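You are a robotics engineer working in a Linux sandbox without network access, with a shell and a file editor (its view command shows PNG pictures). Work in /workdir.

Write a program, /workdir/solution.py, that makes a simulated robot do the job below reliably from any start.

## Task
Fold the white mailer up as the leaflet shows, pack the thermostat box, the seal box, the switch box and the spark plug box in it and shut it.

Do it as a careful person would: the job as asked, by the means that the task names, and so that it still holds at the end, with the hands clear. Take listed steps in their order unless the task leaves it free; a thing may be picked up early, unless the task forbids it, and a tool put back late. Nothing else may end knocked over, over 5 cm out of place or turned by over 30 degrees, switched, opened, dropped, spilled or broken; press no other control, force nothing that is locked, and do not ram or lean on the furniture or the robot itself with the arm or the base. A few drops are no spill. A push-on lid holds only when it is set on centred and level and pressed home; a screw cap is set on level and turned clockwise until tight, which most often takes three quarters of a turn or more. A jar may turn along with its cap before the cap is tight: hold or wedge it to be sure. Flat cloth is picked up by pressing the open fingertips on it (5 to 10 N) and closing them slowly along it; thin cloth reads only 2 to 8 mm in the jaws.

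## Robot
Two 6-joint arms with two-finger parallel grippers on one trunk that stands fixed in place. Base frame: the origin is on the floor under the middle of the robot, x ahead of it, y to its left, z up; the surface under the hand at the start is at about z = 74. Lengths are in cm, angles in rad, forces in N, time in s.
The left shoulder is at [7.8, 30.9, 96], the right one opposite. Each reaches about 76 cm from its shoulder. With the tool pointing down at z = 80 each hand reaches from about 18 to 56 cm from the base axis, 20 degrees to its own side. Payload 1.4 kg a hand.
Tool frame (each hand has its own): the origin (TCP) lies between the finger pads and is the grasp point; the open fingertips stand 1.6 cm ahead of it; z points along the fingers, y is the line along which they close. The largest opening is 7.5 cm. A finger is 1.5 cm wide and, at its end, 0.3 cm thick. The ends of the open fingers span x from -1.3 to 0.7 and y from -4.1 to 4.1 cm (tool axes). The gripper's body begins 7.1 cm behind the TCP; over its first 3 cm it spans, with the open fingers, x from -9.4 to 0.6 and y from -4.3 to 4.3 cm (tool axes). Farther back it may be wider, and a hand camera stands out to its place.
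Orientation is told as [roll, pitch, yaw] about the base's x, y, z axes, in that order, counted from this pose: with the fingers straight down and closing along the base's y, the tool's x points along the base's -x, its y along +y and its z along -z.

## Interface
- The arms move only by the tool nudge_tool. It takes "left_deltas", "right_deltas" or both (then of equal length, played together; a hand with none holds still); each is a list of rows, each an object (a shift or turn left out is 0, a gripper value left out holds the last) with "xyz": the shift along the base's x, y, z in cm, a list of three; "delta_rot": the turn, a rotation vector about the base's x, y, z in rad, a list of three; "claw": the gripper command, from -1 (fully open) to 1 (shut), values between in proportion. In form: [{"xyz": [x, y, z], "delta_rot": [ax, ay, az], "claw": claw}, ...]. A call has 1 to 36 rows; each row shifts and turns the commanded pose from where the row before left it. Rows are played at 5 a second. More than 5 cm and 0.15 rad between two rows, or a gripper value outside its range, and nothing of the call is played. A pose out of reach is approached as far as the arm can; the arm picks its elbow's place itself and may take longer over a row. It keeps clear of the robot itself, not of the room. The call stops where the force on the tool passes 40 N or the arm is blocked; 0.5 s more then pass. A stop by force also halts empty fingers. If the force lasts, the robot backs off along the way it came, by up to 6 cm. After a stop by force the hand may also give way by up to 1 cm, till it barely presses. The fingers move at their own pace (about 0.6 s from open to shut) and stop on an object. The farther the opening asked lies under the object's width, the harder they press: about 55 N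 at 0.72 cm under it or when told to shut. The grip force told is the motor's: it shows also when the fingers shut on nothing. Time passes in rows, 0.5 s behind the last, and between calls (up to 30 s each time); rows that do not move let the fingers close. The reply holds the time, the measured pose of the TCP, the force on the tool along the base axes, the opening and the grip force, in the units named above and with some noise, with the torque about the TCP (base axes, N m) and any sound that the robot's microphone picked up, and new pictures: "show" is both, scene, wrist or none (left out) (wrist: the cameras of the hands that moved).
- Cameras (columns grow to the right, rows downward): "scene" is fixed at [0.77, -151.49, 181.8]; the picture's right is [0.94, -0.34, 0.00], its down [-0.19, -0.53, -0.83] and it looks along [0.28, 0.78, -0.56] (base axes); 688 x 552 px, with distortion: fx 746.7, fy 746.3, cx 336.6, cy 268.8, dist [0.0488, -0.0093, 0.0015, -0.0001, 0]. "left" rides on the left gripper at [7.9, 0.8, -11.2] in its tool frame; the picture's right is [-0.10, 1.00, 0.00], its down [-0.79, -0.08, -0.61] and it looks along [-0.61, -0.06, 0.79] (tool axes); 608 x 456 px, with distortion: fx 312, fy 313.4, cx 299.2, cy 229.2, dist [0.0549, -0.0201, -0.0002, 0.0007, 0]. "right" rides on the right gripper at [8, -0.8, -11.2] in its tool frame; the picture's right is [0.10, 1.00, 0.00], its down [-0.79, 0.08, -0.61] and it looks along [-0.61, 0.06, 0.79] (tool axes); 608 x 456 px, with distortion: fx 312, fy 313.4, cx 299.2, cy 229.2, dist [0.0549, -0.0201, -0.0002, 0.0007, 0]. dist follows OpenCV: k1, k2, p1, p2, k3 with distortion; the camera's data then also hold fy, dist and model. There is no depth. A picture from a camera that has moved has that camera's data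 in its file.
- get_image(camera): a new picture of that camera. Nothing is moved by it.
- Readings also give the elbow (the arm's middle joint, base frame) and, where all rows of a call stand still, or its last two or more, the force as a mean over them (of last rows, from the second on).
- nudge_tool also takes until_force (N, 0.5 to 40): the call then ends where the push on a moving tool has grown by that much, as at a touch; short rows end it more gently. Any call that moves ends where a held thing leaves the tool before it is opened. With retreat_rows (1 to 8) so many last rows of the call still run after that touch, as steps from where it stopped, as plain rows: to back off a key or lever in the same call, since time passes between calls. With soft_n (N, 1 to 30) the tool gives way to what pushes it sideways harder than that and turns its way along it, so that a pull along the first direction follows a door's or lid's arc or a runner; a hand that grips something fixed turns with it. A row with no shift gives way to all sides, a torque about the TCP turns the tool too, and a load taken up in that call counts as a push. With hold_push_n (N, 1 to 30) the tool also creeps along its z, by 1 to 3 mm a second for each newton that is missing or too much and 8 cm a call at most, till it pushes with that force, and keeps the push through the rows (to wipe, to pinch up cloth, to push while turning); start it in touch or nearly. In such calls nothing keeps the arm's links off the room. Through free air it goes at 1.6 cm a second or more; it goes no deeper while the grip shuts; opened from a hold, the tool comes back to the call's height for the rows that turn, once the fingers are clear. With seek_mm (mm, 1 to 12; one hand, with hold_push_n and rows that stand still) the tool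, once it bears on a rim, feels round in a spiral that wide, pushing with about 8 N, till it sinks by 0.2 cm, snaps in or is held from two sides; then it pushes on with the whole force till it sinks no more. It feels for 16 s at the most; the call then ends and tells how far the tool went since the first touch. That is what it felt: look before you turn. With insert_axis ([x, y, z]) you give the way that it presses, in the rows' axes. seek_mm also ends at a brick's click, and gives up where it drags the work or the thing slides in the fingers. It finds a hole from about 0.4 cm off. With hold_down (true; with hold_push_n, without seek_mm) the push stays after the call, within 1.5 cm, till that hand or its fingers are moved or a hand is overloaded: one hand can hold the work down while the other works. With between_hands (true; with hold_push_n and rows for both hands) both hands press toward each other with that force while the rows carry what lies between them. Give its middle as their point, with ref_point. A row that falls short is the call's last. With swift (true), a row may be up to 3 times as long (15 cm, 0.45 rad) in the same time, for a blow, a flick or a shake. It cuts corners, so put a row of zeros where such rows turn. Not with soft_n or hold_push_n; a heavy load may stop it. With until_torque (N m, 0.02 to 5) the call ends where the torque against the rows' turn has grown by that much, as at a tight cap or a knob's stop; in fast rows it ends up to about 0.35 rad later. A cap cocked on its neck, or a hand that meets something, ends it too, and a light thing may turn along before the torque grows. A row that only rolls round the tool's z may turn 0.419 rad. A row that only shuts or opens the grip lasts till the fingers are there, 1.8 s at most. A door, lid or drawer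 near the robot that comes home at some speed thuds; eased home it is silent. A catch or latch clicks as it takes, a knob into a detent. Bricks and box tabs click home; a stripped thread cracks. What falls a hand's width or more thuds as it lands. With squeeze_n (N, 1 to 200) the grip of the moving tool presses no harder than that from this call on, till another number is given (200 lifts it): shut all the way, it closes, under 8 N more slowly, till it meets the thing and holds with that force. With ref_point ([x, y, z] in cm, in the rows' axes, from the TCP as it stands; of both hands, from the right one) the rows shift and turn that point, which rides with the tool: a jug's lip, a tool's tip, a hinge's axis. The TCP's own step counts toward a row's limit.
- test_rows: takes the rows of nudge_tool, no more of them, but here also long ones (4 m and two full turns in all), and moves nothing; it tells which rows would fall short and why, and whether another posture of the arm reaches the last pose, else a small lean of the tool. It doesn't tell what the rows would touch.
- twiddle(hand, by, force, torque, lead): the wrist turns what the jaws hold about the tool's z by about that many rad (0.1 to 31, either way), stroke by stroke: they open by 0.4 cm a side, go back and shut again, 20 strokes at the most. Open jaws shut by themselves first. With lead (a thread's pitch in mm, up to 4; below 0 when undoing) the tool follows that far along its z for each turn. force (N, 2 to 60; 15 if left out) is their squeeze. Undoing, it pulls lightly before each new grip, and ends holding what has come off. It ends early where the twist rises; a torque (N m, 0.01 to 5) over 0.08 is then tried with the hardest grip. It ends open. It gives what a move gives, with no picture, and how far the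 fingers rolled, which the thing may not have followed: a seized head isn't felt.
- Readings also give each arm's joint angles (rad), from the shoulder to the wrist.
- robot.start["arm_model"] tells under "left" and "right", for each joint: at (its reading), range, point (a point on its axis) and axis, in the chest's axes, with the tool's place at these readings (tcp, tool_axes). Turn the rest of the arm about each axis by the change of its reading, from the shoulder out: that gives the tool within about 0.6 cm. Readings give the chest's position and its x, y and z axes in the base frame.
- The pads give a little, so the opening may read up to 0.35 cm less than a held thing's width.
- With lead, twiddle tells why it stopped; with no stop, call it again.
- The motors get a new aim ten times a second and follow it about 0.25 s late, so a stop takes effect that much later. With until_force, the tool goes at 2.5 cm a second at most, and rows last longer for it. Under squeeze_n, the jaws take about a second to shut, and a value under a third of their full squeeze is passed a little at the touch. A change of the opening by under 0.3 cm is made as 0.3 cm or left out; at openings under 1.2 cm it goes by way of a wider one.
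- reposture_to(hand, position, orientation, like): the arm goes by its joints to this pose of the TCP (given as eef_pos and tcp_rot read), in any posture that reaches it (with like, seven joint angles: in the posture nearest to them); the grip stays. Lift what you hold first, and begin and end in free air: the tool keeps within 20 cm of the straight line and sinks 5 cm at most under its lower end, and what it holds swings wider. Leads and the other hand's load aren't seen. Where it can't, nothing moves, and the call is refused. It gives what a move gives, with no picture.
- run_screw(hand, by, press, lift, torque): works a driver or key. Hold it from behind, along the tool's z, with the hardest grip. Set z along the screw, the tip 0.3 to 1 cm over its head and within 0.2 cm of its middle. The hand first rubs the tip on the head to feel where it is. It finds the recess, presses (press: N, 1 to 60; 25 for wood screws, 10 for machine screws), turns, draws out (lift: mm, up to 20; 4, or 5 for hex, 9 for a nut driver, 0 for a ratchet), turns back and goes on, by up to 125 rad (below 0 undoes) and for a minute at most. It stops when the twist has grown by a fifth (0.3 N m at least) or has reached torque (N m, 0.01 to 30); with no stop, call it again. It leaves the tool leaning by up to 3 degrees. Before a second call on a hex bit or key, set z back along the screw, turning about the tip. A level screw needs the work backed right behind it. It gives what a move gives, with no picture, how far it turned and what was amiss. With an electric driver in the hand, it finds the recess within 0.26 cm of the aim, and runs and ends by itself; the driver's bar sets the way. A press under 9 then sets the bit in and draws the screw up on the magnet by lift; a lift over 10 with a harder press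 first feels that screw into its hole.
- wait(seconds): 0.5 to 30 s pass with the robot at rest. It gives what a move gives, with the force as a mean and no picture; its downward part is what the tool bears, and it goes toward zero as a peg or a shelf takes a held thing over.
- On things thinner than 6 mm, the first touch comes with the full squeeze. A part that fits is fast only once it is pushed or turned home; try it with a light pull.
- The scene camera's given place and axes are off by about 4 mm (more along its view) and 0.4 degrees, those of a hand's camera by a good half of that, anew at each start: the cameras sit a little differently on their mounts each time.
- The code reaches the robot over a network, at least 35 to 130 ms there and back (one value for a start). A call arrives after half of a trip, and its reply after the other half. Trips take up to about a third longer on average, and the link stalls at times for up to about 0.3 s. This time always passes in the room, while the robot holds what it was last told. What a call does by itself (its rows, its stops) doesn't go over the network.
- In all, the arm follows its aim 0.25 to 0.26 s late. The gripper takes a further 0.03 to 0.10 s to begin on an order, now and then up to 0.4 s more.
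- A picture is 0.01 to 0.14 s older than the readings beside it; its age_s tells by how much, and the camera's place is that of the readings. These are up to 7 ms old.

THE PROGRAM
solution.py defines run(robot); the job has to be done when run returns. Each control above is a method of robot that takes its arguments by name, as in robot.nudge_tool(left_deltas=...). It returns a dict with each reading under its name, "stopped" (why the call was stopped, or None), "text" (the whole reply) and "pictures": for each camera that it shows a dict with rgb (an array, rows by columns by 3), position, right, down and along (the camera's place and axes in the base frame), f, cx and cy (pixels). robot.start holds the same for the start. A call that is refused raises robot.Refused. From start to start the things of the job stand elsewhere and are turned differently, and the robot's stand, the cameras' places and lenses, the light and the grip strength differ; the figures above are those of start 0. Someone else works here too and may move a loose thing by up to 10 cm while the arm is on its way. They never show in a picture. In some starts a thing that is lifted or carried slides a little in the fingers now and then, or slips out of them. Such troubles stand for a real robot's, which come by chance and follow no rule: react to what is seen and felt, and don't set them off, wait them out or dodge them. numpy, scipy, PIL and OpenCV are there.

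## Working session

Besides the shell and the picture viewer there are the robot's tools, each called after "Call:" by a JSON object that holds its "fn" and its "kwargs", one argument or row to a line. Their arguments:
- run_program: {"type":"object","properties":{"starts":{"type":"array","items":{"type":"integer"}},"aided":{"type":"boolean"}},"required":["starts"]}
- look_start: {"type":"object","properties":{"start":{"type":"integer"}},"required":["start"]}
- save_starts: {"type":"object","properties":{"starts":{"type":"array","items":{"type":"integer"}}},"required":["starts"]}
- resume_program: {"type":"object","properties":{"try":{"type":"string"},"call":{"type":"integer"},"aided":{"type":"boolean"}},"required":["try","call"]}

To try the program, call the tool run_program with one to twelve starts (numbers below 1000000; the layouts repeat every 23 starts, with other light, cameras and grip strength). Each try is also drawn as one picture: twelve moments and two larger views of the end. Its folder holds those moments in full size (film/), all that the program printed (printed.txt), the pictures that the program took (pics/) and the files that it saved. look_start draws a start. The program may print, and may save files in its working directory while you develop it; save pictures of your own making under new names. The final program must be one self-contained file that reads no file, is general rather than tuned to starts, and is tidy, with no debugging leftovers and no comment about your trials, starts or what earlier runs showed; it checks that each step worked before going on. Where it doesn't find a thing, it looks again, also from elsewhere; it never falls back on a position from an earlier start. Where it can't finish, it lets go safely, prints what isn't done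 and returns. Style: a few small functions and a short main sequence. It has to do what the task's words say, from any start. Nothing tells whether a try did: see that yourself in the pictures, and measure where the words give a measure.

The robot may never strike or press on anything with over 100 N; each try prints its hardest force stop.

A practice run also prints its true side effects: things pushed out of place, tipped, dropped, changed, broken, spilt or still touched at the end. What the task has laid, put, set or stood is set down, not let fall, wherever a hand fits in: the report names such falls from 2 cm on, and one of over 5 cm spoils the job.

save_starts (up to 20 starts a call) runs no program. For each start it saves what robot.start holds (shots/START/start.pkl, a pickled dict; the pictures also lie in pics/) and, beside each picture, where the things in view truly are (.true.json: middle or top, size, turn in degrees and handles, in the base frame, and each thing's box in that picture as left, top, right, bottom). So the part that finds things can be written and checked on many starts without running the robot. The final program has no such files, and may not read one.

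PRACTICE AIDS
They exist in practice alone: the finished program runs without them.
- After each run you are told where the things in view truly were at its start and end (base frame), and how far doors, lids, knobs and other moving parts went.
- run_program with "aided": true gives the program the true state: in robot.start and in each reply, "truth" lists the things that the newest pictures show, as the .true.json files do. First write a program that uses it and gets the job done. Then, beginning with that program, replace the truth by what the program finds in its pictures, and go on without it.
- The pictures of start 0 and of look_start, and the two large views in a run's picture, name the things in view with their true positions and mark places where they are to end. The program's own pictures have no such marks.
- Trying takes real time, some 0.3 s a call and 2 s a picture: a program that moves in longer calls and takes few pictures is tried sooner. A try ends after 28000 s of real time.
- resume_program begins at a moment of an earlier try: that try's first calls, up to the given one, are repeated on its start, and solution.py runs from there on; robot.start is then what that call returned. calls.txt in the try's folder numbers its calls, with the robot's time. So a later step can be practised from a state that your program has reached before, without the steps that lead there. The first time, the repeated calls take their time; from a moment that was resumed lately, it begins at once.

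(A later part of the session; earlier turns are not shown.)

```bash
cd /workdir && ls && cat core.py && cat dev.py && cat mk
```

```text
__pycache__
ana1.py
ana2.py
ana3.py
ana4.py
ana5.py
ana6.py
ana7.py
ana8.py
cam.py
core.py
core_old.py
dev.py
e1.py
e10.py
e2.py
e3.py
e4.py
e5.py
e6.py
e7.py
e8.py
e9.py
fits.pkl
fits2.pkl
geo.py
kin.py
lib0.py
lib1.py
mk
mock.py
mosaic.pkl
pics
runs
shape.py
shots
show_truth.py
solution.py
start0
vis.py
import numpy as np, cv2, pickle, time, re
from scipy.spatial.transform import Rotation as Rot
np.set_printoptions(precision=2,suppress=True,linewidth=200)
D=np.pi/180
R0=np.diag([-1.,1,-1])
JOINTS=[0,1,3,4,5,6]
KP=np.array([80,80,80,10,10,10.])
TIP=np.array([.15,0,1.6])
TABLE=74.
def rod(a,t):
    K=np.array([[0,-a[2],a[1]],[a[2],0,-a[0]],[-a[1],a[0],0]])
    return np.eye(3)+np.sin(t)*K+(1-np.cos(t))*K@K
def frame(p,R=np.eye(3)):
    T=np.eye(4);T[:3,:3]=R;T[:3,3]=p;return T
def expR(v): return cv2.Rodrigues(np.asarray(v,float))[0]
def logR(R): return Rot.from_matrix(R).as_rotvec()
def se3(v): return frame(v[:3],expR(v[3:]))
def inv(T): return frame(-T[:3,:3].T@T[:3,3],T[:3,:3].T)
def tf(T,P): return np.asarray(P,float)@T[:3,:3].T+T[:3,3]
def Rx(a): return rod((1,0,0),a*D)
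def Ry(a): return rod((0,1,0),a*D)
def Rz(a): return rod((0,0,1),a*D)
def planar(x,y,yaw,z=TABLE): return frame([x,y,z],Rz(yaw))
def aim(heading,lean,spin=0): return Rz(heading)@Ry(-lean)@Rz(spin)@R0
def rpy2R(r): return Rot.from_euler('xyz',r).as_matrix()@R0
def R2rpy(R): return Rot.from_matrix(R@R0.T).as_euler('xyz')
def between(A,B,u): return frame(A[:3,3]*(1-u)+B[:3,3]*u,expR(u*logR(B[:3,:3]@A[:3,:3].T))@A[:3,:3])
def gap(A,B): return np.linalg.norm(A[:3,3]-B[:3,3]),np.linalg.norm(logR(B[:3,:3]@A[:3,:3].T))
class Fail(Exception): pass
class Arm:
    def __init__(s,robot,name):
        st=robot if isinstance(robot,dict) else robot.start
        s.robot=robot;s.name=name;m=st['arm_model'][name]
        s.at=np.array(m['at'])[JOINTS];s.rng=np.array(m['range'])[JOINTS]
        C=np.array(st['chest axes']).T;c=np.array(st['chest position'])
        s.pt=np.array(m['point'])[JOINTS]@C.T+c;s.ax=np.array(m['axis'])[JOINTS]@C.T
        s.ax/=np.linalg.norm(s.ax,axis=1)[:,None]
        s.home=frame(C@np.array(m['tcp'])+c,Rot.from_matrix(C@np.array(m['tool_axes']).T).as_matrix())
        s.x=np.zeros((5,6));s.q=s.at.copy();s.qd=s.q.copy();s.side=np.zeros(6);s.play=np.zeros(6)
        s.cmd=s.home.copy();s.claw=-1.;s.wrench=np.zeros(6)
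        s.dead=np.array([[-7,-26,-15,-18,-13,-13],[5,19,16,10,12,11]])/1000
    def chain(s,q):
        R=np.eye(3);t=np.zeros(3);P=np.empty((6,3));A=np.empty((6,3))
        for i in range(6):
            P[i]=R@s.pt[i]+t;A[i]=R@s.ax[i]
            Ri=cv2.Rodrigues(s.ax[i]*(q[i]-s.at[i]))[0]
            t=t+R@(s.pt[i]-Ri@s.pt[i]);R=R@Ri
        return frame(t,R)@s.home,P,A
    def gravity(s,q):
        T,P,A=s.chain(q)
        c=np.array([(P[1]+P[2])/2,(P[2]+P[3])/2,P[3],P[4],P[5],tf(T,[-4,0,-9])])
        m=np.array([1.2,.9,.35,.4,.4,.6])[None]*(np.array([2,3,3,4,5,6])[None]>np.arange(6)[:,None])
        lever=(m@c-m.sum(1)[:,None]*P)/100
        return 9.81*(A[:,1]*lever[:,0]-A[:,0]*lever[:,1])
    def tcp(s,q,x=None,play=None,g=None):
        x=s.x if x is None else x
        dq=(x[0]+x[2]*(s.gravity(q) if g is None else g)+x[3]*(s.play if play is None else play))/1000
        return se3(x[4]*[.1,.1,.1,.001,.001,.001])@s.chain(q+dq)[0]
    def tip(s,q=None): return s.tcp(s.q if q is None else q)@frame(TIP)
    def jac(s,q):
        T,P,A=s.chain(q);return np.vstack([np.cross(A,tf(T,TIP)-P).T,A.T])
    def ik(s,T,q=None,n=60):
        q=(s.qd if q is None else q).copy();W=np.array([.05,.05,.05,1,1,1])
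        for k in range(n):
            C=s.tip(q);e=np.r_[T[:3,3]-C[:3,3],logR(T[:3,:3]@C[:3,:3].T)]*W
            if np.abs(e).max()<2e-4: break
            J=s.jac(q)*W[:,None];dq=J.T@np.linalg.solve(J@J.T+2e-4*np.eye(6),e)
            q=np.clip(q+dq*min(1,.4/np.abs(dq).max()),s.rng[:,0]+.04,s.rng[:,1]-.04)
        return q,np.abs(e).max()<3e-3
    def read(s,r):
        q=np.array(r[s.name+'_joint angles'])[JOINTS]
        s.play=np.clip(s.play+(q-s.q)/.004,-1,1);s.q=q
        s.opening=r[s.name+'_opening'];s.force=np.array(r[s.name+'_ft_force'])
    def order(s,q,side,wrench):
        lag=s.dead.mean(0)+side*(s.dead[1]-s.dead[0])/2
        return np.clip(q+lag+s.jac(q).T@wrench/100/KP,s.rng[:,0]+.005,s.rng[:,1]-.005)
def claw_of(w): return float(np.clip(1-w/3.75,-1,1))
class Step:
    """pose of the tip, force (at a point given in tip axes), jaw opening, least rows"""
    def __init__(s,T,F=(0,0,0),at=(0,0,0),w=None,rows=1,M=(0,0,0)):
        F=np.array(F,float);s.T=T;s.wrench=np.r_[F,np.cross(T[:3,:3]@np.array(at,float),F)+M];s.w=w;s.rows=rows
class Bot:
    def __init__(s,robot):
        s.robot=robot;s.L=Arm(robot,'left');s.R=Arm(robot,'right');s.last=robot.start
        for a in (s.L,s.R): a.read(robot.start)
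    def took(s,r):
        s.last=r
        for a in (s.L,s.R): a.read(r)
        return r
    def jump(s,a,T):
        q,ok=a.ik(T)
        if not ok: raise Fail('jump out of reach %s %s'%(T[:3,3],q))
        C=a.chain(q)[0]
        s.took(s.robot.reposture_to(hand=a.name,position=list(C[:3,3]),orientation=list(R2rpy(C[:3,:3]))))
        a.cmd=C;a.qd=q;a.wrench=np.zeros(6)
    def plan(s,a,steps,speed):
        """joint target, wrench and claw, one set per row"""
        T=a.tip(a.qd);q=a.qd;rows=[np.r_[q,a.wrench,a.claw]]
        for st in steps:
            st=st if isinstance(st,Step) else Step(st)
            d,t=gap(T,st.T);n=max(st.rows,int(np.ceil(max(d,t*22)/(speed*.2)-1e-6)))
            a0=rows[-1][6:];a1=np.r_[st.wrench,a0[-1] if st.w is None else claw_of(st.w)]
            for k in range(1,n+1):
                q,ok=a.ik(between(T,st.T,k/n),q)
                if not ok: raise Fail('%s out of reach %s %s'%(a.name,st.T[:3,3],q))
                rows.append(np.r_[q,a0+(a1-a0)*k/n])
            T=st.T
        return np.array(rows)
    def both(s,moves,speed=3.,rest=1,**kw):
        plans={a:s.plan(a,steps,speed) for a,steps in moves.items()}
        n=max(len(P) for P in plans.values())-1;orders={}
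        for a,P in plans.items():
            u=np.linspace(0,len(P)-1,n+1);P=np.stack([np.interp(u,np.arange(len(P)),c) for c in P.T],1);Q=P[:,:6];O=[]
            for k in range(1,n+1):
                a.side=np.clip(a.side+np.clip((Q[min(k+1,n)]-Q[k-1])/.0015,-1,1),-1,1)
                O.append((a.order(Q[k],a.side,P[k,6:12]),P[k,12]))
            orders[a]=O+[O[-1]]*rest
            a.moved=Q[-1]-Q[max(0,n-4)];a.qd=Q[-1];a.wrench=P[-1,6:12];a.qc,a.claw=O[-1]
        return s.send(orders,**kw)
    def move(s,a,*steps,free=False,**kw):
        r=s.both({a:steps},**kw)
        if free: s.learn(a)
        return r
    def send(s,orders,**kw):
        rows={a:[] for a in orders}
        for k in range(len(next(iter(orders.values())))):
            G={a:a.chain(O[k][0])[0] for a,O in orders.items()}
            m=int(max(max(gap(a.cmd,G[a])[0]/4.8,gap(a.cmd,G[a])[1]/.145) for a in G))+1
            for a in G:
                rows[a]+=[{'xyz':list((G[a][:3,3]-a.cmd[:3,3])/m),'delta_rot':list(logR(G[a][:3,:3]@a.cmd[:3,:3].T)/m),'claw':float(orders[a][k][1])}]*m
                a.cmd=G[a]
        for i in range(0,len(next(iter(rows.values()))),36):
            r=s.took(s.robot.nudge_tool(**{a.name+'_deltas':v[i:i+36] for a,v in rows.items()},**kw))
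            extra=[t for t in r['text'].split('\n') if t and not t.startswith(('left_','right_','chest','clock','left joints','right joints'))]
            if extra: print('  >>',r['stopped'],extra)
            if r['stopped'] or 'out of reach' in r['text']: raise Fail('short')
        return r
    def learn(s,a):
        e=a.qc-a.q
        for j in range(6):
            if abs(a.moved[j])>.004 and abs(a.side[j])==1:
                k=int(a.side[j]>0);a.dead[k,j]+=.6*(np.clip(e[j],a.dead[k,j]-.01,a.dead[k,j]+.01)-a.dead[k,j])
    def settle(s,a,tol=.0025,n=4):
        goal=a.qd.copy()
        for i in range(n):
            e=goal-a.q;big=np.abs(e)>tol*np.array([.6,.6,1,2,2,4])
            if not big.any(): break
            side=np.where(big,np.sign(e),0);qc=a.order(np.where(big,goal,a.q),side,a.wrench)
            s.send({a:[(qc,a.claw)]*3});a.qc=qc;a.side=side
            for j in np.where(big)[0]: a.dead[int(side[j]>0),j]+=.7*np.clip(goal[j]-a.q[j],-.01,.01)
        return i
    def grip(s,a,w,**kw):
        a.claw=claw_of(w);s.took(s.robot.nudge_tool(**{a.name+'_deltas':[{'claw':a.claw}]*2},**kw))
    def wait(s,t): s.took(s.robot.wait(seconds=t))
    def look(s,cam):
        r=s.robot.get_image(camera=cam);s.truth=r.get('truth');return r['pictures'][cam]
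X9={'right':np.array([[-6.91,-18.08,4.78,-6.92,-18.07,-18.56],[-0.36,-0.92,0.38,4.36,-2.9,-4.01],[0,0.78,0.86,7.19,1.43,0],[-2.36,-0.63,-0.48,-1.2,-1.14,-1.44],[0]*6]),
'left':np.array([[-1.75,1.02,3.11,-16.45,-7.82,-57.26],[-2.3,-0.28,1.65,0.89,3.43,9.83],[0,0.53,0.9,4.72,1.27,0.05],[-3.69,-1.71,-0.58,-0.94,-2.15,-0.05],[0]*6])}
SHORT={'front wall':'F','back wall':'B','lid':'Lid','tuck flap':'T','front ear':'fe','back ear':'be','outer wall':'o','wall top':'t','inner wall':'i','lid wing':'w'}
def things(t): return t['things'] if isinstance(t,dict) else t
def state(bot,tag='',t=None):
    t=t or bot.last.get('truth')
    if not t: print(tag);return
    out={};m=''
    for x in things(t):
        n=x['name']
        if n=='white mailer': m='%s yaw %s tilt %s'%(x['centre'],x['yaw'],x['tilt'])
        elif 'now' in x:
            n=n[13:];pre=''
            if n.startswith(('left','right')): pre=n[0].upper();n=n.split(' ',1)[1]
            out[pre+SHORT[n]]=x['now']
    print('%-14s t=%.0f'%(tag,bot.last['clock']),m,' '.join('%s=%.0f'%(k,v) for k,v in sorted(out.items()) if abs(v)>=1))
def err(bot,a,B=np.eye(4)):
    return 'tip %s err %s F %s op %.2f'%((inv(B)@a.tip())[:3,3],B[:3,:3].T@(a.tip()[:3,3]-a.tip(a.qd)[:3,3]),B[:3,:3].T@a.force,a.opening)
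def ang(bot,name):
    for x in things(bot.last['truth']):
        if x['name']=='white mailer '+name: return x['now']
def pose(bot):
    for x in things(bot.last['truth']):
        if x['name']=='white mailer': return planar(x['centre'][0],x['centre'][1],x['yaw'])
#!/bin/bash
cat core.py dev.py "$@" > solution.py; python3 -m py_compile solution.py
```

```bash
cd /workdir && cat mock.py && cat e10.py && cat shape.py
```

```text
import sys,importlib.util
from shape import *
class Mock:
    class Refused(Exception): pass
    def __init__(s,start=9,every=3):
        s.start=pickle.load(open(f'shots/{start}/start.pkl','rb'));s.arms={n:Arm(s.start,n) for n in ('left','right')}
        for a in s.arms.values(): a.qc=a.at.copy();a.opening=7.5
        s.t=0;s.n=0;s.every=every
    def reply(s):
        r=dict(stopped=None,text='',clock=s.t,pictures={})
        for n,a in s.arms.items():
            q=np.zeros(7);q[JOINTS]=a.q;r[n+'_joint angles']=list(q);r[n+'_opening']=a.opening;r[n+'_ft_force']=[0,0,0];r[n+'_grip_force']=0
        return r
    def to(s,a,T):
        a.cmd=T;a.qc,ok=a.ik(T@frame(TIP),a.qc)
        if not ok: print('   MOCK unreachable',a.name,T[:3,3],a.qc)
        a.q=np.clip(a.q,a.qc-a.dead[1],a.qc-a.dead[0])
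    def check(s,worst):
        P={n:arm_pieces(a,a.qc,a.opening) for n,a in s.arms.items()}
        d=dist(P['left'],P['right'],3)
        if d[1]:
            m=d[0]-(2 if 'm4' in d else 1.2 if 'm5' in d else 0)
            if m<worst.get('arms',(.8,))[0]: worst['arms']=(round(m,1),)+d[1:]
        for n,a in s.arms.items():
            del P[n]['upper'];d=dist(P[n],BODY,1.2)
            if d[1] and d[0]<worst.get(n+' body',(9,))[0]: worst[n+' body']=(round(d[0],1),d[1])
            z,k=min((v[:,2].min()-74,k) for k,v in arm_pieces(a,a.q,a.opening).items() if k[:2] not in('f0','f1'))
            if a.tip()[2,3]>73.6 and z<worst.get(n+' table',(.4,))[0]: worst[n+' table']=(round(z,1),k)
    def where(s):
        f=sys._getframe();o=[]
        while f:
            if f.f_code.co_filename.endswith('solution.py') and f.f_code.co_name not in('send','move','jump','both'): o.append('%s:%d'%(f.f_code.co_name,f.f_lineno))
            f=f.f_back
        return o
    def reposture_to(s,hand,position,orientation,like=None):
        a=s.arms[hand];s.to(a,frame(position,rpy2R(orientation)));a.q=a.qc.copy();s.t+=1;w={};s.check(w)
        if w: print('   MOCK jump',s.where(),w)
        return s.reply()
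    def nudge_tool(s,left_deltas=None,right_deltas=None,**kw):
        w={};n=len(left_deltas or right_deltas);s.n+=1
        for k in range(n):
            for a,rows in ((s.arms['left'],left_deltas),(s.arms['right'],right_deltas)):
                if rows:
                    r=rows[k];s.to(a,frame(a.cmd[:3,3]+r.get('xyz',0),expR(r.get('delta_rot',np.zeros(3)))@a.cmd[:3,:3]))
                    if 'claw' in r: a.opening=(1-r['claw'])*3.75
            if (n-1-k)%s.every==0: s.check(w)
        s.t+=n*.2+.6
        if w: print('   MOCK',s.where(),w)
        return s.reply()
    def wait(s,seconds): s.t+=seconds;return s.reply()
    def get_image(s,camera): return {'pictures':{camera:None}}
if __name__=='__main__':
    sp=importlib.util.spec_from_file_location('solution','solution.py');m=importlib.util.module_from_spec(sp);sp.loader.exec_module(m)
    r=Mock(int(sys.argv[1]) if len(sys.argv)>1 else 9);m.run(r);print('time',r.t,'calls',r.n)
def peel(bot,a,B,hinge,heading,length,spin,N=12,P=22,top=45):
    """hinge: local xy on crease; heading: local direction from edge to crease"""
    C=B@frame([*hinge,0],Rz(heading));sg=np.sign(spin)
    inside=7.5-.6-length
    def S(rho,w,z=0,F=(0,0,0),**k):
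        at=np.array([0,-sg*w/2,0])
        return Step(C@frame([inside,0,.3+z],aim(0,2.3-rho,spin))@frame(-at),C[:3,:3]@np.array(F,float),at,**k)
    def tell(t):
        T=inv(C)@a.tip();state(bot,'%s A %s B %s op %.2f g %.0f F %s'%(t,tf(T,[0,-sg*a.opening/2,0]),tf(T,[0,sg*a.opening/2,0]),a.opening,bot.last[a.name+'_grip_force'],C[:3,:3].T@a.force))
    bot.jump(a,S(0,7.5,7).T)
    bot.move(a,S(0,7.5,1.5),free=True);bot.settle(a)
    bot.move(a,S(0,7.5,0),speed=2)
    M=C[:3,:3]@np.array([0,-20,0])
    bot.move(a,S(0,7.5,0,(0,0,-P),rows=3,M=M));tell('down')
    st=S(0,6.9,0,(0,0,-P),M=M);a.claw=1.
    bot.move(a,st,rest=5,squeeze_n=N);tell('shut')
    r0=0
    for th in (8,16,24,top):
        steps=[]
        for t in np.linspace(r0,th,5)[1:]*D:
            v=np.array([inside+length*np.cos(t),length*np.sin(t)])
            steps.append(S(np.arctan2(v[1],v[0])/D,np.linalg.norm(v),0,(0,0,-P),M=C[:3,:3]@np.array([0,30,0])))
        r0=th;bot.move(a,*steps,speed=4,rest=0);tell(th)
    bot.wait(3);tell('held')
    bot.grip(a,7.5,squeeze_n=200);tell('open')
    bot.move(a,S(20,7.5,5),speed=6);tell('up')
def run(robot):
    bot=Bot(robot);L,R=bot.L,bot.R
    for a in (L,R): a.x=X9[a.name]
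    B=planar(39.4,-4.5,-91)
    try:
        bot.jump(R,frame([32,-40,92],aim(0,0)))
        bot.look('scene')
        peel(bot,L,B,(-6,-5.15),90,5.7,-90,top=33)
        bot.look('scene');state(bot,'end',bot.truth)
        peel(bot,L,B,(-14.64,2.6),0,6.3,90,N=10,top=36)
        bot.look('scene');state(bot,'end',bot.truth)
    except (Fail,robot.Refused) as e: print('FAIL',e)
from core import *
from scipy.spatial import ConvexHull, cKDTree
import itertools
def box(x,y,z): return np.array(list(itertools.product(x,y,z)),float)
def cyl(a,b,r,n=12):
    a,b=np.array(a,float),np.array(b,float);d=(b-a)/np.linalg.norm(b-a);u=np.cross(d,[.3,.5,.81]);u/=np.linalg.norm(u);v=np.cross(d,u)
    return np.array([p+r*(np.cos(t)*u+np.sin(t)*v) for p in (a,b) for t in np.arange(n)*2*np.pi/n])
def finger():
    lv=[(1.6,-.4,.3,.3),(0,-2,.62,.45),(-1.2,-3.2,.9,.5),(-3.2,-5.6,1.5,.6),(-4.6,-9.4,1.9,1.2),(-6.4,-9.4,2.3,1.4)]
    S=[np.array([(.7,0,z),(.7,t,z),(max(x,-2.2),t,z),(x,t2,z),(x,0,z)]) for z,x,t,t2 in lv]
    return [np.vstack([a,b]) for a,b in zip(S,S[1:])]
def hand_pieces(opening,name='right'):
    P={}
    for sg in (1,-1):
        for i,f in enumerate(finger()): P['f%d%+d'%(i,sg)]=(f+[0,opening/2,0])*[1,sg,1]
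    P['rack']=box((-6,.6),(-opening/2-2,opening/2+2),(-7.2,-6.3))
    P['rail']=box((-9.4,.6),(-4.3,4.3),(-8.5,-7.1))
    P['motor']=cyl((-4.4,0,-8.5),(-4.4,0,-19),2.9)
    P['blk']=box((-9.4,-7.2),(-1.2,1.2),(-10.5,-8.5))
    y=-.8 if name=='right' else .8
    P['cam']=box((-1,1),(-1,1),(-1,1))@Ry(-38).T+[8.6,y,-12]
    P['stalk']=cyl((-2,0,-12),(8,y,-12),.45,4)
    return P
def arm_pieces(a,q,opening):
    T,P,A=a.chain(q);out={k:tf(T,v) for k,v in hand_pieces(opening,a.name).items()}
    w=T[:3,3]+T[:3,:3]@[-4.4,0,-16.65]     # wrist centre
    d5=P[4]-w;d5/=np.linalg.norm(d5)
    out['m5']=cyl(w+d5*3,w+d5*8.5,2.9)
    up=P[3]-w;up/=np.linalg.norm(up)
    out['m4']=cyl(P[3]-A[3]*3.3,P[3]+A[3]*3.3,3.1)
    out['l4']=cyl(P[3],w+d5*5+up*2,2.2)
    out['fore']=cyl(P[3],P[2]+np.cross(A[2],P[2]-P[3])/np.linalg.norm(P[2]-P[3])*6,2.6)
    out['elbow']=cyl(P[2]-A[2]*4.5,P[2]+A[2]*4.5,4)
    out['upper']=cyl(P[1],P[2],3)
    return out
def gjk(A,B):
    v=A[0]-B[0];S=v[None]
    for it in range(40):
        w=A[np.argmin(A@v)]-B[np.argmax(B@v)]
        if v@v-v@w<1e-3*np.sqrt(v@v)+1e-9: break
        S=np.vstack([S,w]);best=None;n=len(S)
        for k in range(n):
            for c in itertools.combinations(range(n-1),k):
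                X=S[list(c)+[n-1]]
                if k==0: lam=np.ones(1)
                else:
                    E=X[:-1]-X[-1]
                    try: l=np.linalg.solve(E@E.T,-E@X[-1])
                    except: continue
                    lam=np.r_[l,1-l.sum()]
                if lam.min()<-1e-9: continue
                p=lam@X
                if best is None or p@p<best[0]@best[0]: best=(p,X)
        v,S=best
        if v@v<1e-8 or len(S)==4: return 0.
    return np.sqrt(v@v)
def dist(PA,PB,lim=8):
    c=[]
    SA={k:(v.mean(0),np.linalg.norm(v-v.mean(0),axis=1).max()) for k,v in PA.items()};SB={k:(v.mean(0),np.linalg.norm(v-v.mean(0),axis=1).max()) for k,v in PB.items()}
    for ka,(ca,ra) in SA.items():
        for kb,(cb,rb) in SB.items():
            d=ca-cb;n=np.linalg.norm(d)
            if n-ra-rb<lim: u=d/n;c.append(((PA[ka]@u).min()-(PB[kb]@u).max(),ka,kb))
    best=(lim,None,None)
    for lb,ka,kb in sorted(c):
        if lb>=best[0]: break
        d=gjk(PA[ka],PB[kb])
        if d<best[0]: best=(d,ka,kb)
        if d==0: break
    return best
BODY={'plate':box((-6,16),(-43,43),(79,85.3))}
```

View /workdir/start0/pics/000_scene.png

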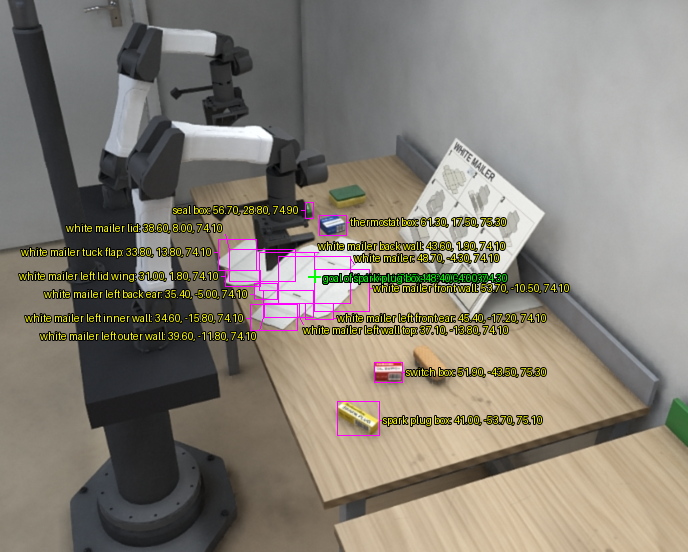

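```bash
cd /workdir && ls runs runs/022* pics shots/9 shots/9/pics && cat vis.py cam.py && cat shots/9/pics/000_scene.true.json | head -80; cat show_truth.py
```

```text
pics:
a.png
b.png
m0.png
m1.png
m2.png
m3.png
outline.png

runs:
003_start10
004_start10
005_start9
006_start9
007_start32
007_start9
008_start9
009_start9
010_start9
011_start9
012_start9
013_start9
014_start9
015_start9
016_start9
017_start9
018_start9
019_start9
020_start9
021_start9
022_start32
022_start9

runs/022_start32:
calls.txt
film
film.png
pics
printed.txt
solution.py

runs/022_start9:
calls.txt
film
film.png
pics
printed.txt
solution.py

shots/9:
pics
start.pkl

shots/9/pics:
000_left.json
000_left.png
000_left.true.json
000_right.json
000_right.png
000_right.true.json
000_scene.json
000_scene.png
000_scene.true.json
from lib1 import *
def half_outline():
    notch=[(1.1*np.sin(a),-10.85+1.1*np.cos(a)) for a in np.linspace(0,np.pi/2,5)]
    wing=[(7.85,11.22),(8.9,11.42),(10,12.03),(11.1,13.1),(12,14.3),(12.7,15.42)]
    corner=[(5.03+2.3*np.cos(a),23.8+2.3*np.sin(a)) for a in np.linspace(0,np.pi/2,5)]
    return notch+[(8.6,-10.85),(8.6,-10.72),(10.85,-10.55),(13.3,-9.13),(13.3,-5.85),(12.9,-5.41),(8.6,-5.4),(8.6,-5.1),(9.4,-5.24),(14.8,-5.24),(14.8,-4.8),(20.95,-4.55),
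      (20.95,-.9),(21.2,-.8),(21.2,.8),(20.95,.9),(20.95,4.55),(14.8,4.8),(14.8,5.24),(9.4,5.24),(8.6,5.1),(8.6,5.4),(12.9,5.41),(13.3,5.85),(13.3,9.13),(10.85,10.55),(8.6,10.72),(8.6,10.85),(7.85,11.0)]+wing+[(12.7,18.5),(7.85,20.15),(7.85,20.9),(7.35,20.9)]+corner+[(0,26.1)]
H=np.array(half_outline()); OUT=np.vstack([H,H[-2:0:-1]*[-1,1]])
SLOTS=[np.array([(s*8.18-.22,-1.05),(s*8.18-.22,1.05),(s*8.18+.22,1.05),(s*8.18+.22,-1.05)]) for s in(-1,1)]
def sample(polys,step=0.4):
    P=[];N=[];I=[]
    k=0
    for poly in polys:
        for a,b in zip(poly,np.roll(poly,-1,0)):
            L=np.linalg.norm(b-a);k+=1
            if L<0.35: continue
            n=max(1,int(L/step));t=(b-a)/L
            for u in (np.arange(n)+.5)/n: P.append(a+u*(b-a));N.append((t[1],-t[0]));I.append(k-1)
    return np.array(P),np.array(N),np.array(I)
EP,EN,EI=sample([OUT]+SLOTS)
TH=0.3
EP3=np.c_[EP,np.full(len(EP),TH)];EN3=np.c_[EN,np.zeros(len(EN))]
def camT(c):
    T=np.eye(4);T[:3,:3]=Rot.from_matrix(np.array([c['right'],c['down'],c['along']]).T).as_matrix();T[:3,3]=c['position'];return T
def pix(c,Pc):
    z=np.maximum(Pc[...,2],1e-3);x=Pc[...,0]/z;y=Pc[...,1]/z
    k1,k2,p1,p2,k3=c['dist'];r2=np.minimum(x*x+y*y,2.5);g=1+k1*r2+k2*r2**2+k3*r2**3
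    return np.stack([c['cx']+c['f']*(x*g+2*p1*x*y+p2*(r2+2*x*x)),c['cy']+c['fy']*(y*g+p1*(r2+2*y*y)+2*p2*x*y)],-1)
def tf(T,P): return P@T[:3,:3].T+T[:3,3]
def se3(v):
    T=np.eye(4);T[:3,:3]=Rot.from_rotvec(v[3:]).as_matrix();T[:3,3]=v[:3];return T
def planar(x,y,yaw,z=74): return se3(np.array([x,y,z,0,0,yaw]))
def samp(im,uv):
    s=uv.shape[:-1];uv=uv.reshape(1,-1,2).astype(np.float32) if uv.ndim==2 else uv.astype(np.float32)
    return cv2.remap(im,uv[...,0],uv[...,1],cv2.INTER_LINEAR,borderMode=cv2.BORDER_REPLICATE).reshape(s)
def edge_match(c,im,dark,M,P,N,rad):
    uv=pix(c,tf(M,P));t=pix(c,tf(M,P+.05*np.cross([0,0,1],N)))-uv;o=pix(c,tf(M,P+.05*N))-uv
    n=np.c_[t[:,1],-t[:,0]];n/=np.linalg.norm(n,axis=1)[:,None]+1e-9;n*=np.sign((n*o).sum(1))[:,None]
    h,w=im.shape
    ok=(tf(M,P)[:,2]>2)&(uv[:,0]>4)&(uv[:,0]<w-5)&(uv[:,1]>4)&(uv[:,1]<h-5)
    s=np.arange(-rad-1,rad+1.01,.5)
    L=uv[:,None]+s[None,:,None]*n[:,None]
    v=samp(im,L);g=(v[:,:-4]-v[:,4:])/(v[:,:-4]+20);s=s[2:-2]
    bad=samp(dark,L)[:,2:-2]>0
    ok&=samp(dark,uv)==0
    g2=np.where(bad,0,np.minimum(g,.25))*(1-.5*np.abs(s)/rad)
    k=g2.argmax(1);i=np.arange(len(k))
    gg=v[:,:-4]-v[:,4:]
    for _ in range(4):
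        k=np.clip(k,1,len(s)-2);k=k+np.argmax(np.c_[gg[i,k-1],gg[i,k],gg[i,k+1]],1)-1
    k=np.clip(k,1,len(s)-2)
    a,b,d=gg[i,k-1],gg[i,k],gg[i,k+1]
    off=s[k]+.5*np.clip(.5*(a-d)/np.minimum(a-2*b+d,-1e-6),-1,1)
    return uv+off[:,None]*n,n,ok&(g[i,k]>.07)&~bad[i,k],ok
def fit(c,M,dark,rads=(40,30,20,12,8,5,3,3),P=EP3,N=EN3):
    im=cv2.GaussianBlur(c['rgb'][...,2].astype(np.float32),(0,0),.8)
    for rad in rads:
        tg,n,ok,vis=edge_match(c,im,dark,M,P,N,rad)
        if ok.sum()<20: return M,0,None
        for it in range(4):
            f=lambda M:((pix(c,tf(M,P[ok]))-tg[ok])*n[ok]).sum(1)
            r=f(M);J=np.stack([(f(se3(np.eye(6)[j]*1e-4)@M)-r)/1e-4 for j in range(6)],1)
            w=1/(1+(r/(rad*.25))**2)
            Hs=J.T@(J*w[:,None])
            pr=np.diag([1,1,1,100,100,100])*rad
            M=se3(-np.linalg.solve(Hs+pr,J.T@(w*r)))@M
    good=np.abs(r)<1
    return M,good.sum()/vis.sum(),dict(tg=tg[ok],n=n[ok],idx=np.where(ok)[0],r=r,H=Hs,ngood=good.sum())
def draw(c,M,polys=None):
    im=c['rgb'][...,::-1].copy()
    Pc=tf(M,EP3)
    for p in pix(c,Pc[Pc[:,2]>2]):
        if np.abs(p).max()<2000: cv2.circle(im,tuple(int(round(a)) for a in p),1,(0,0,255),-1)
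    return im
import numpy as np,cv2,json
def load(f):
    c=json.load(open(f.replace('.png','.json'))); c['rgb']=cv2.imread(f)[:,:,::-1].copy(); return c
def proj(c,P):
    d=np.asarray(P,float)-np.array(c['position'])
    z=d@np.array(c['along']);x=d@np.array(c['right'])/z;y=d@np.array(c['down'])/z
    k1,k2,p1,p2,k3=c['dist'];r2=x*x+y*y;r2c=np.minimum(r2,2.0);g=1+k1*r2c+k2*r2c**2+k3*r2c**3
    return np.stack([c['cx']+c['f']*(x*g+2*p1*x*y+p2*(r2+2*x*x)),c['cy']+c['fy']*(y*g+p1*(r2+2*y*y)+2*p2*x*y)],-1)
def ortho(c,centre,yaw,xs,ys,z,res=0.04):
    X,Y=np.meshgrid(np.arange(xs[0],xs[1],res),np.arange(ys[1],ys[0],-res))
    co,si=np.cos(yaw),np.sin(yaw)
    P=np.stack([centre[0]+co*X-si*Y,centre[1]+si*X+co*Y,np.full_like(X,z)],-1)
    uv=proj(c,P).astype(np.float32)
    return cv2.remap(c['rgb'],uv[...,0],uv[...,1],cv2.INTER_CUBIC)
{"time_s": 0.0, "things": [{"name": "white mailer", "centre": [39.4, -4.5, 74.1], "size": [17.6, 10.3, 0.3], "yaw": -91.0, "tilt": 0, "foot_top_z": [74.0, 74.3], "box": [197, 228, 318, 328]}, {"name": "thermostat box", "centre": [35.1, 28.5, 75.3], "size": [5.6, 5.2, 2.6], "yaw": 165.0, "tilt": 0, "foot_top_z": [74.0, 76.6], "box": [126, 146, 165, 181]}, {"name": "white mailer inside", "top": [39.8, -4.5, 74.3], "size": [13.2, 7.6], "yaw": -91.0}, {"name": "seal box", "centre": [52.8, 32.2, 74.9], "size": [6.0, 4.0, 1.8], "yaw": -61.0, "tilt": 0, "foot_top_z": [74.0, 75.8]}, {"name": "switch box", "centre": [40.7, -30.8, 75.3], "size": [5.8, 3.2, 2.6], "yaw": 60.0, "tilt": 0, "foot_top_z": [74.0, 76.6], "box": [348, 368, 378, 423]}, {"name": "spark plug box", "centre": [45.7, -41.7, 75.1], "size": [8.5, 2.3, 2.3], "yaw": 151.0, "tilt": 0, "foot_top_z": [74.0, 76.3], "box": [414, 432, 498, 464]}, {"name": "white mailer right front ear", "centre":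 [31.3, -15.0, 74.1], "handles": [[31.6, -16.7, 74.1]], "moves": "turns", "axis": [-1.0, 0.02, 0.0], "pivot": [31.1, -12.7, 74.1], "now": -0.0, "shut_open": [90.0, 0.0], "box": [204, 326, 257, 362]}, {"name": "white mailer front wall", "centre": [31.4, -4.3, 74.1], "moves": "turns", "axis": [0.02, 1.0, 0.0], "pivot": [34.3, -4.3, 74.1], "now": 0.0, "shut_open": [90.0, 0.0], "box": [159, 251, 245, 342]}, {"name": "white mailer right outer wall", "centre": [39.2, -16.2, 74.1], "moves": "turns", "axis": [-1.0, 0.02, 0.0], "pivot": [39.2, -13.3, 74.1], "now": -0.0, "shut_open": [90.0, 0.0], "box": [246, 300, 339, 359]}, {"name": "white mailer right wall top", "centre": [39.1, -19.4, 74.1], "moves": "turns", "axis": [-1.0, 0.02, 0.0], "pivot": [39.1, -19.1, 74.1], "now": -0.0, "shut_open": [90.0, 0.0], "box": [267, 328, 338, 360]}, {"name": "white mailer right inner wall", "centre": [39.0, -22.6, 74.1], "handles": [[39.0, -24.7, 74.1]], "moves": "turns", "axis": [-1.0, 0.02, 0.0], "pivot": [39.1, -19.8, 74.1], "now": -0.0, "shut_open": [90.0, 0.0], "box": [269, 331, 359, 392]}, {"name": "white mailer right back ear", "centre": [47.1, -15.4, 74.1], "handles": [[46.7, -17.1, 74.1]], "moves": "turns", "axis": [-1.0, 0.02, 0.0], "pivot": [47.4, -13.1, 74.1], "now": 0.0, "shut_open": [90.0, 0.0], "box": [319, 284, 360, 320]}, {"name": "white mailer back wall", "centre": [47.5, -4.7, 74.1], "moves": "turns", "axis": [-0.02, -1.0, 0.0], "pivot": [44.6, -4.6, 74.1], "now": -0.0, "shut_open": [90.0, 0.0], "box": [264, 218, 354, 299]}, {"name": "white mailer left front ear", "centre": [31.8, 6.5, 74.1], "handles": [[32.2, 8.2, 74.1]], "moves": "turns", "axis": [1.0, -0.02, 0.0], "pivot": [31.5, 4.2, 74.1], "now": -0.0, "shut_open": [90.0, 0.0], "box": [157, 234, 196, 263]}, {"name": "white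 mailer left outer wall", "centre": [39.7, 7.3, 74.1], "moves": "turns", "axis": [1.0, -0.02, 0.0], "pivot": [39.7, 4.4, 74.1], "now": -0.0, "shut_open": [90.0, 0.0], "box": [183, 207, 263, 250]}, {"name": "white mailer left wall top", "centre": [39.8, 10.5, 74.1], "moves": "turns", "axis": [1.0, -0.02, 0.0], "pivot": [39.8, 10.2, 74.1], "now": -0.0, "shut_open": [90.0, 0.0], "box": [184, 206, 245, 227]}]}import json,glob,sys
for s in range(26):
    th={}
    for c in ['scene','left','right']:
        for t in json.load(open(f'shots/{s}/pics/000_{c}.true.json'))['things']:
            th[t['name']]=t
    print('== ',s)
    for n in ['white mailer','white mailer inside','thermostat box','seal box','switch box','spark plug box']:
        t=th.get(n)
        if t: print('  ',n,t.get('centre',t.get('top')),t['size'],t['yaw'])
        else: print('  ',n,'--')
    others=[n for n in th if not n.startswith('white mailer') and n not in ['thermostat box','seal box','switch box','spark plug box']]
    print('   others',others, len(th))
```

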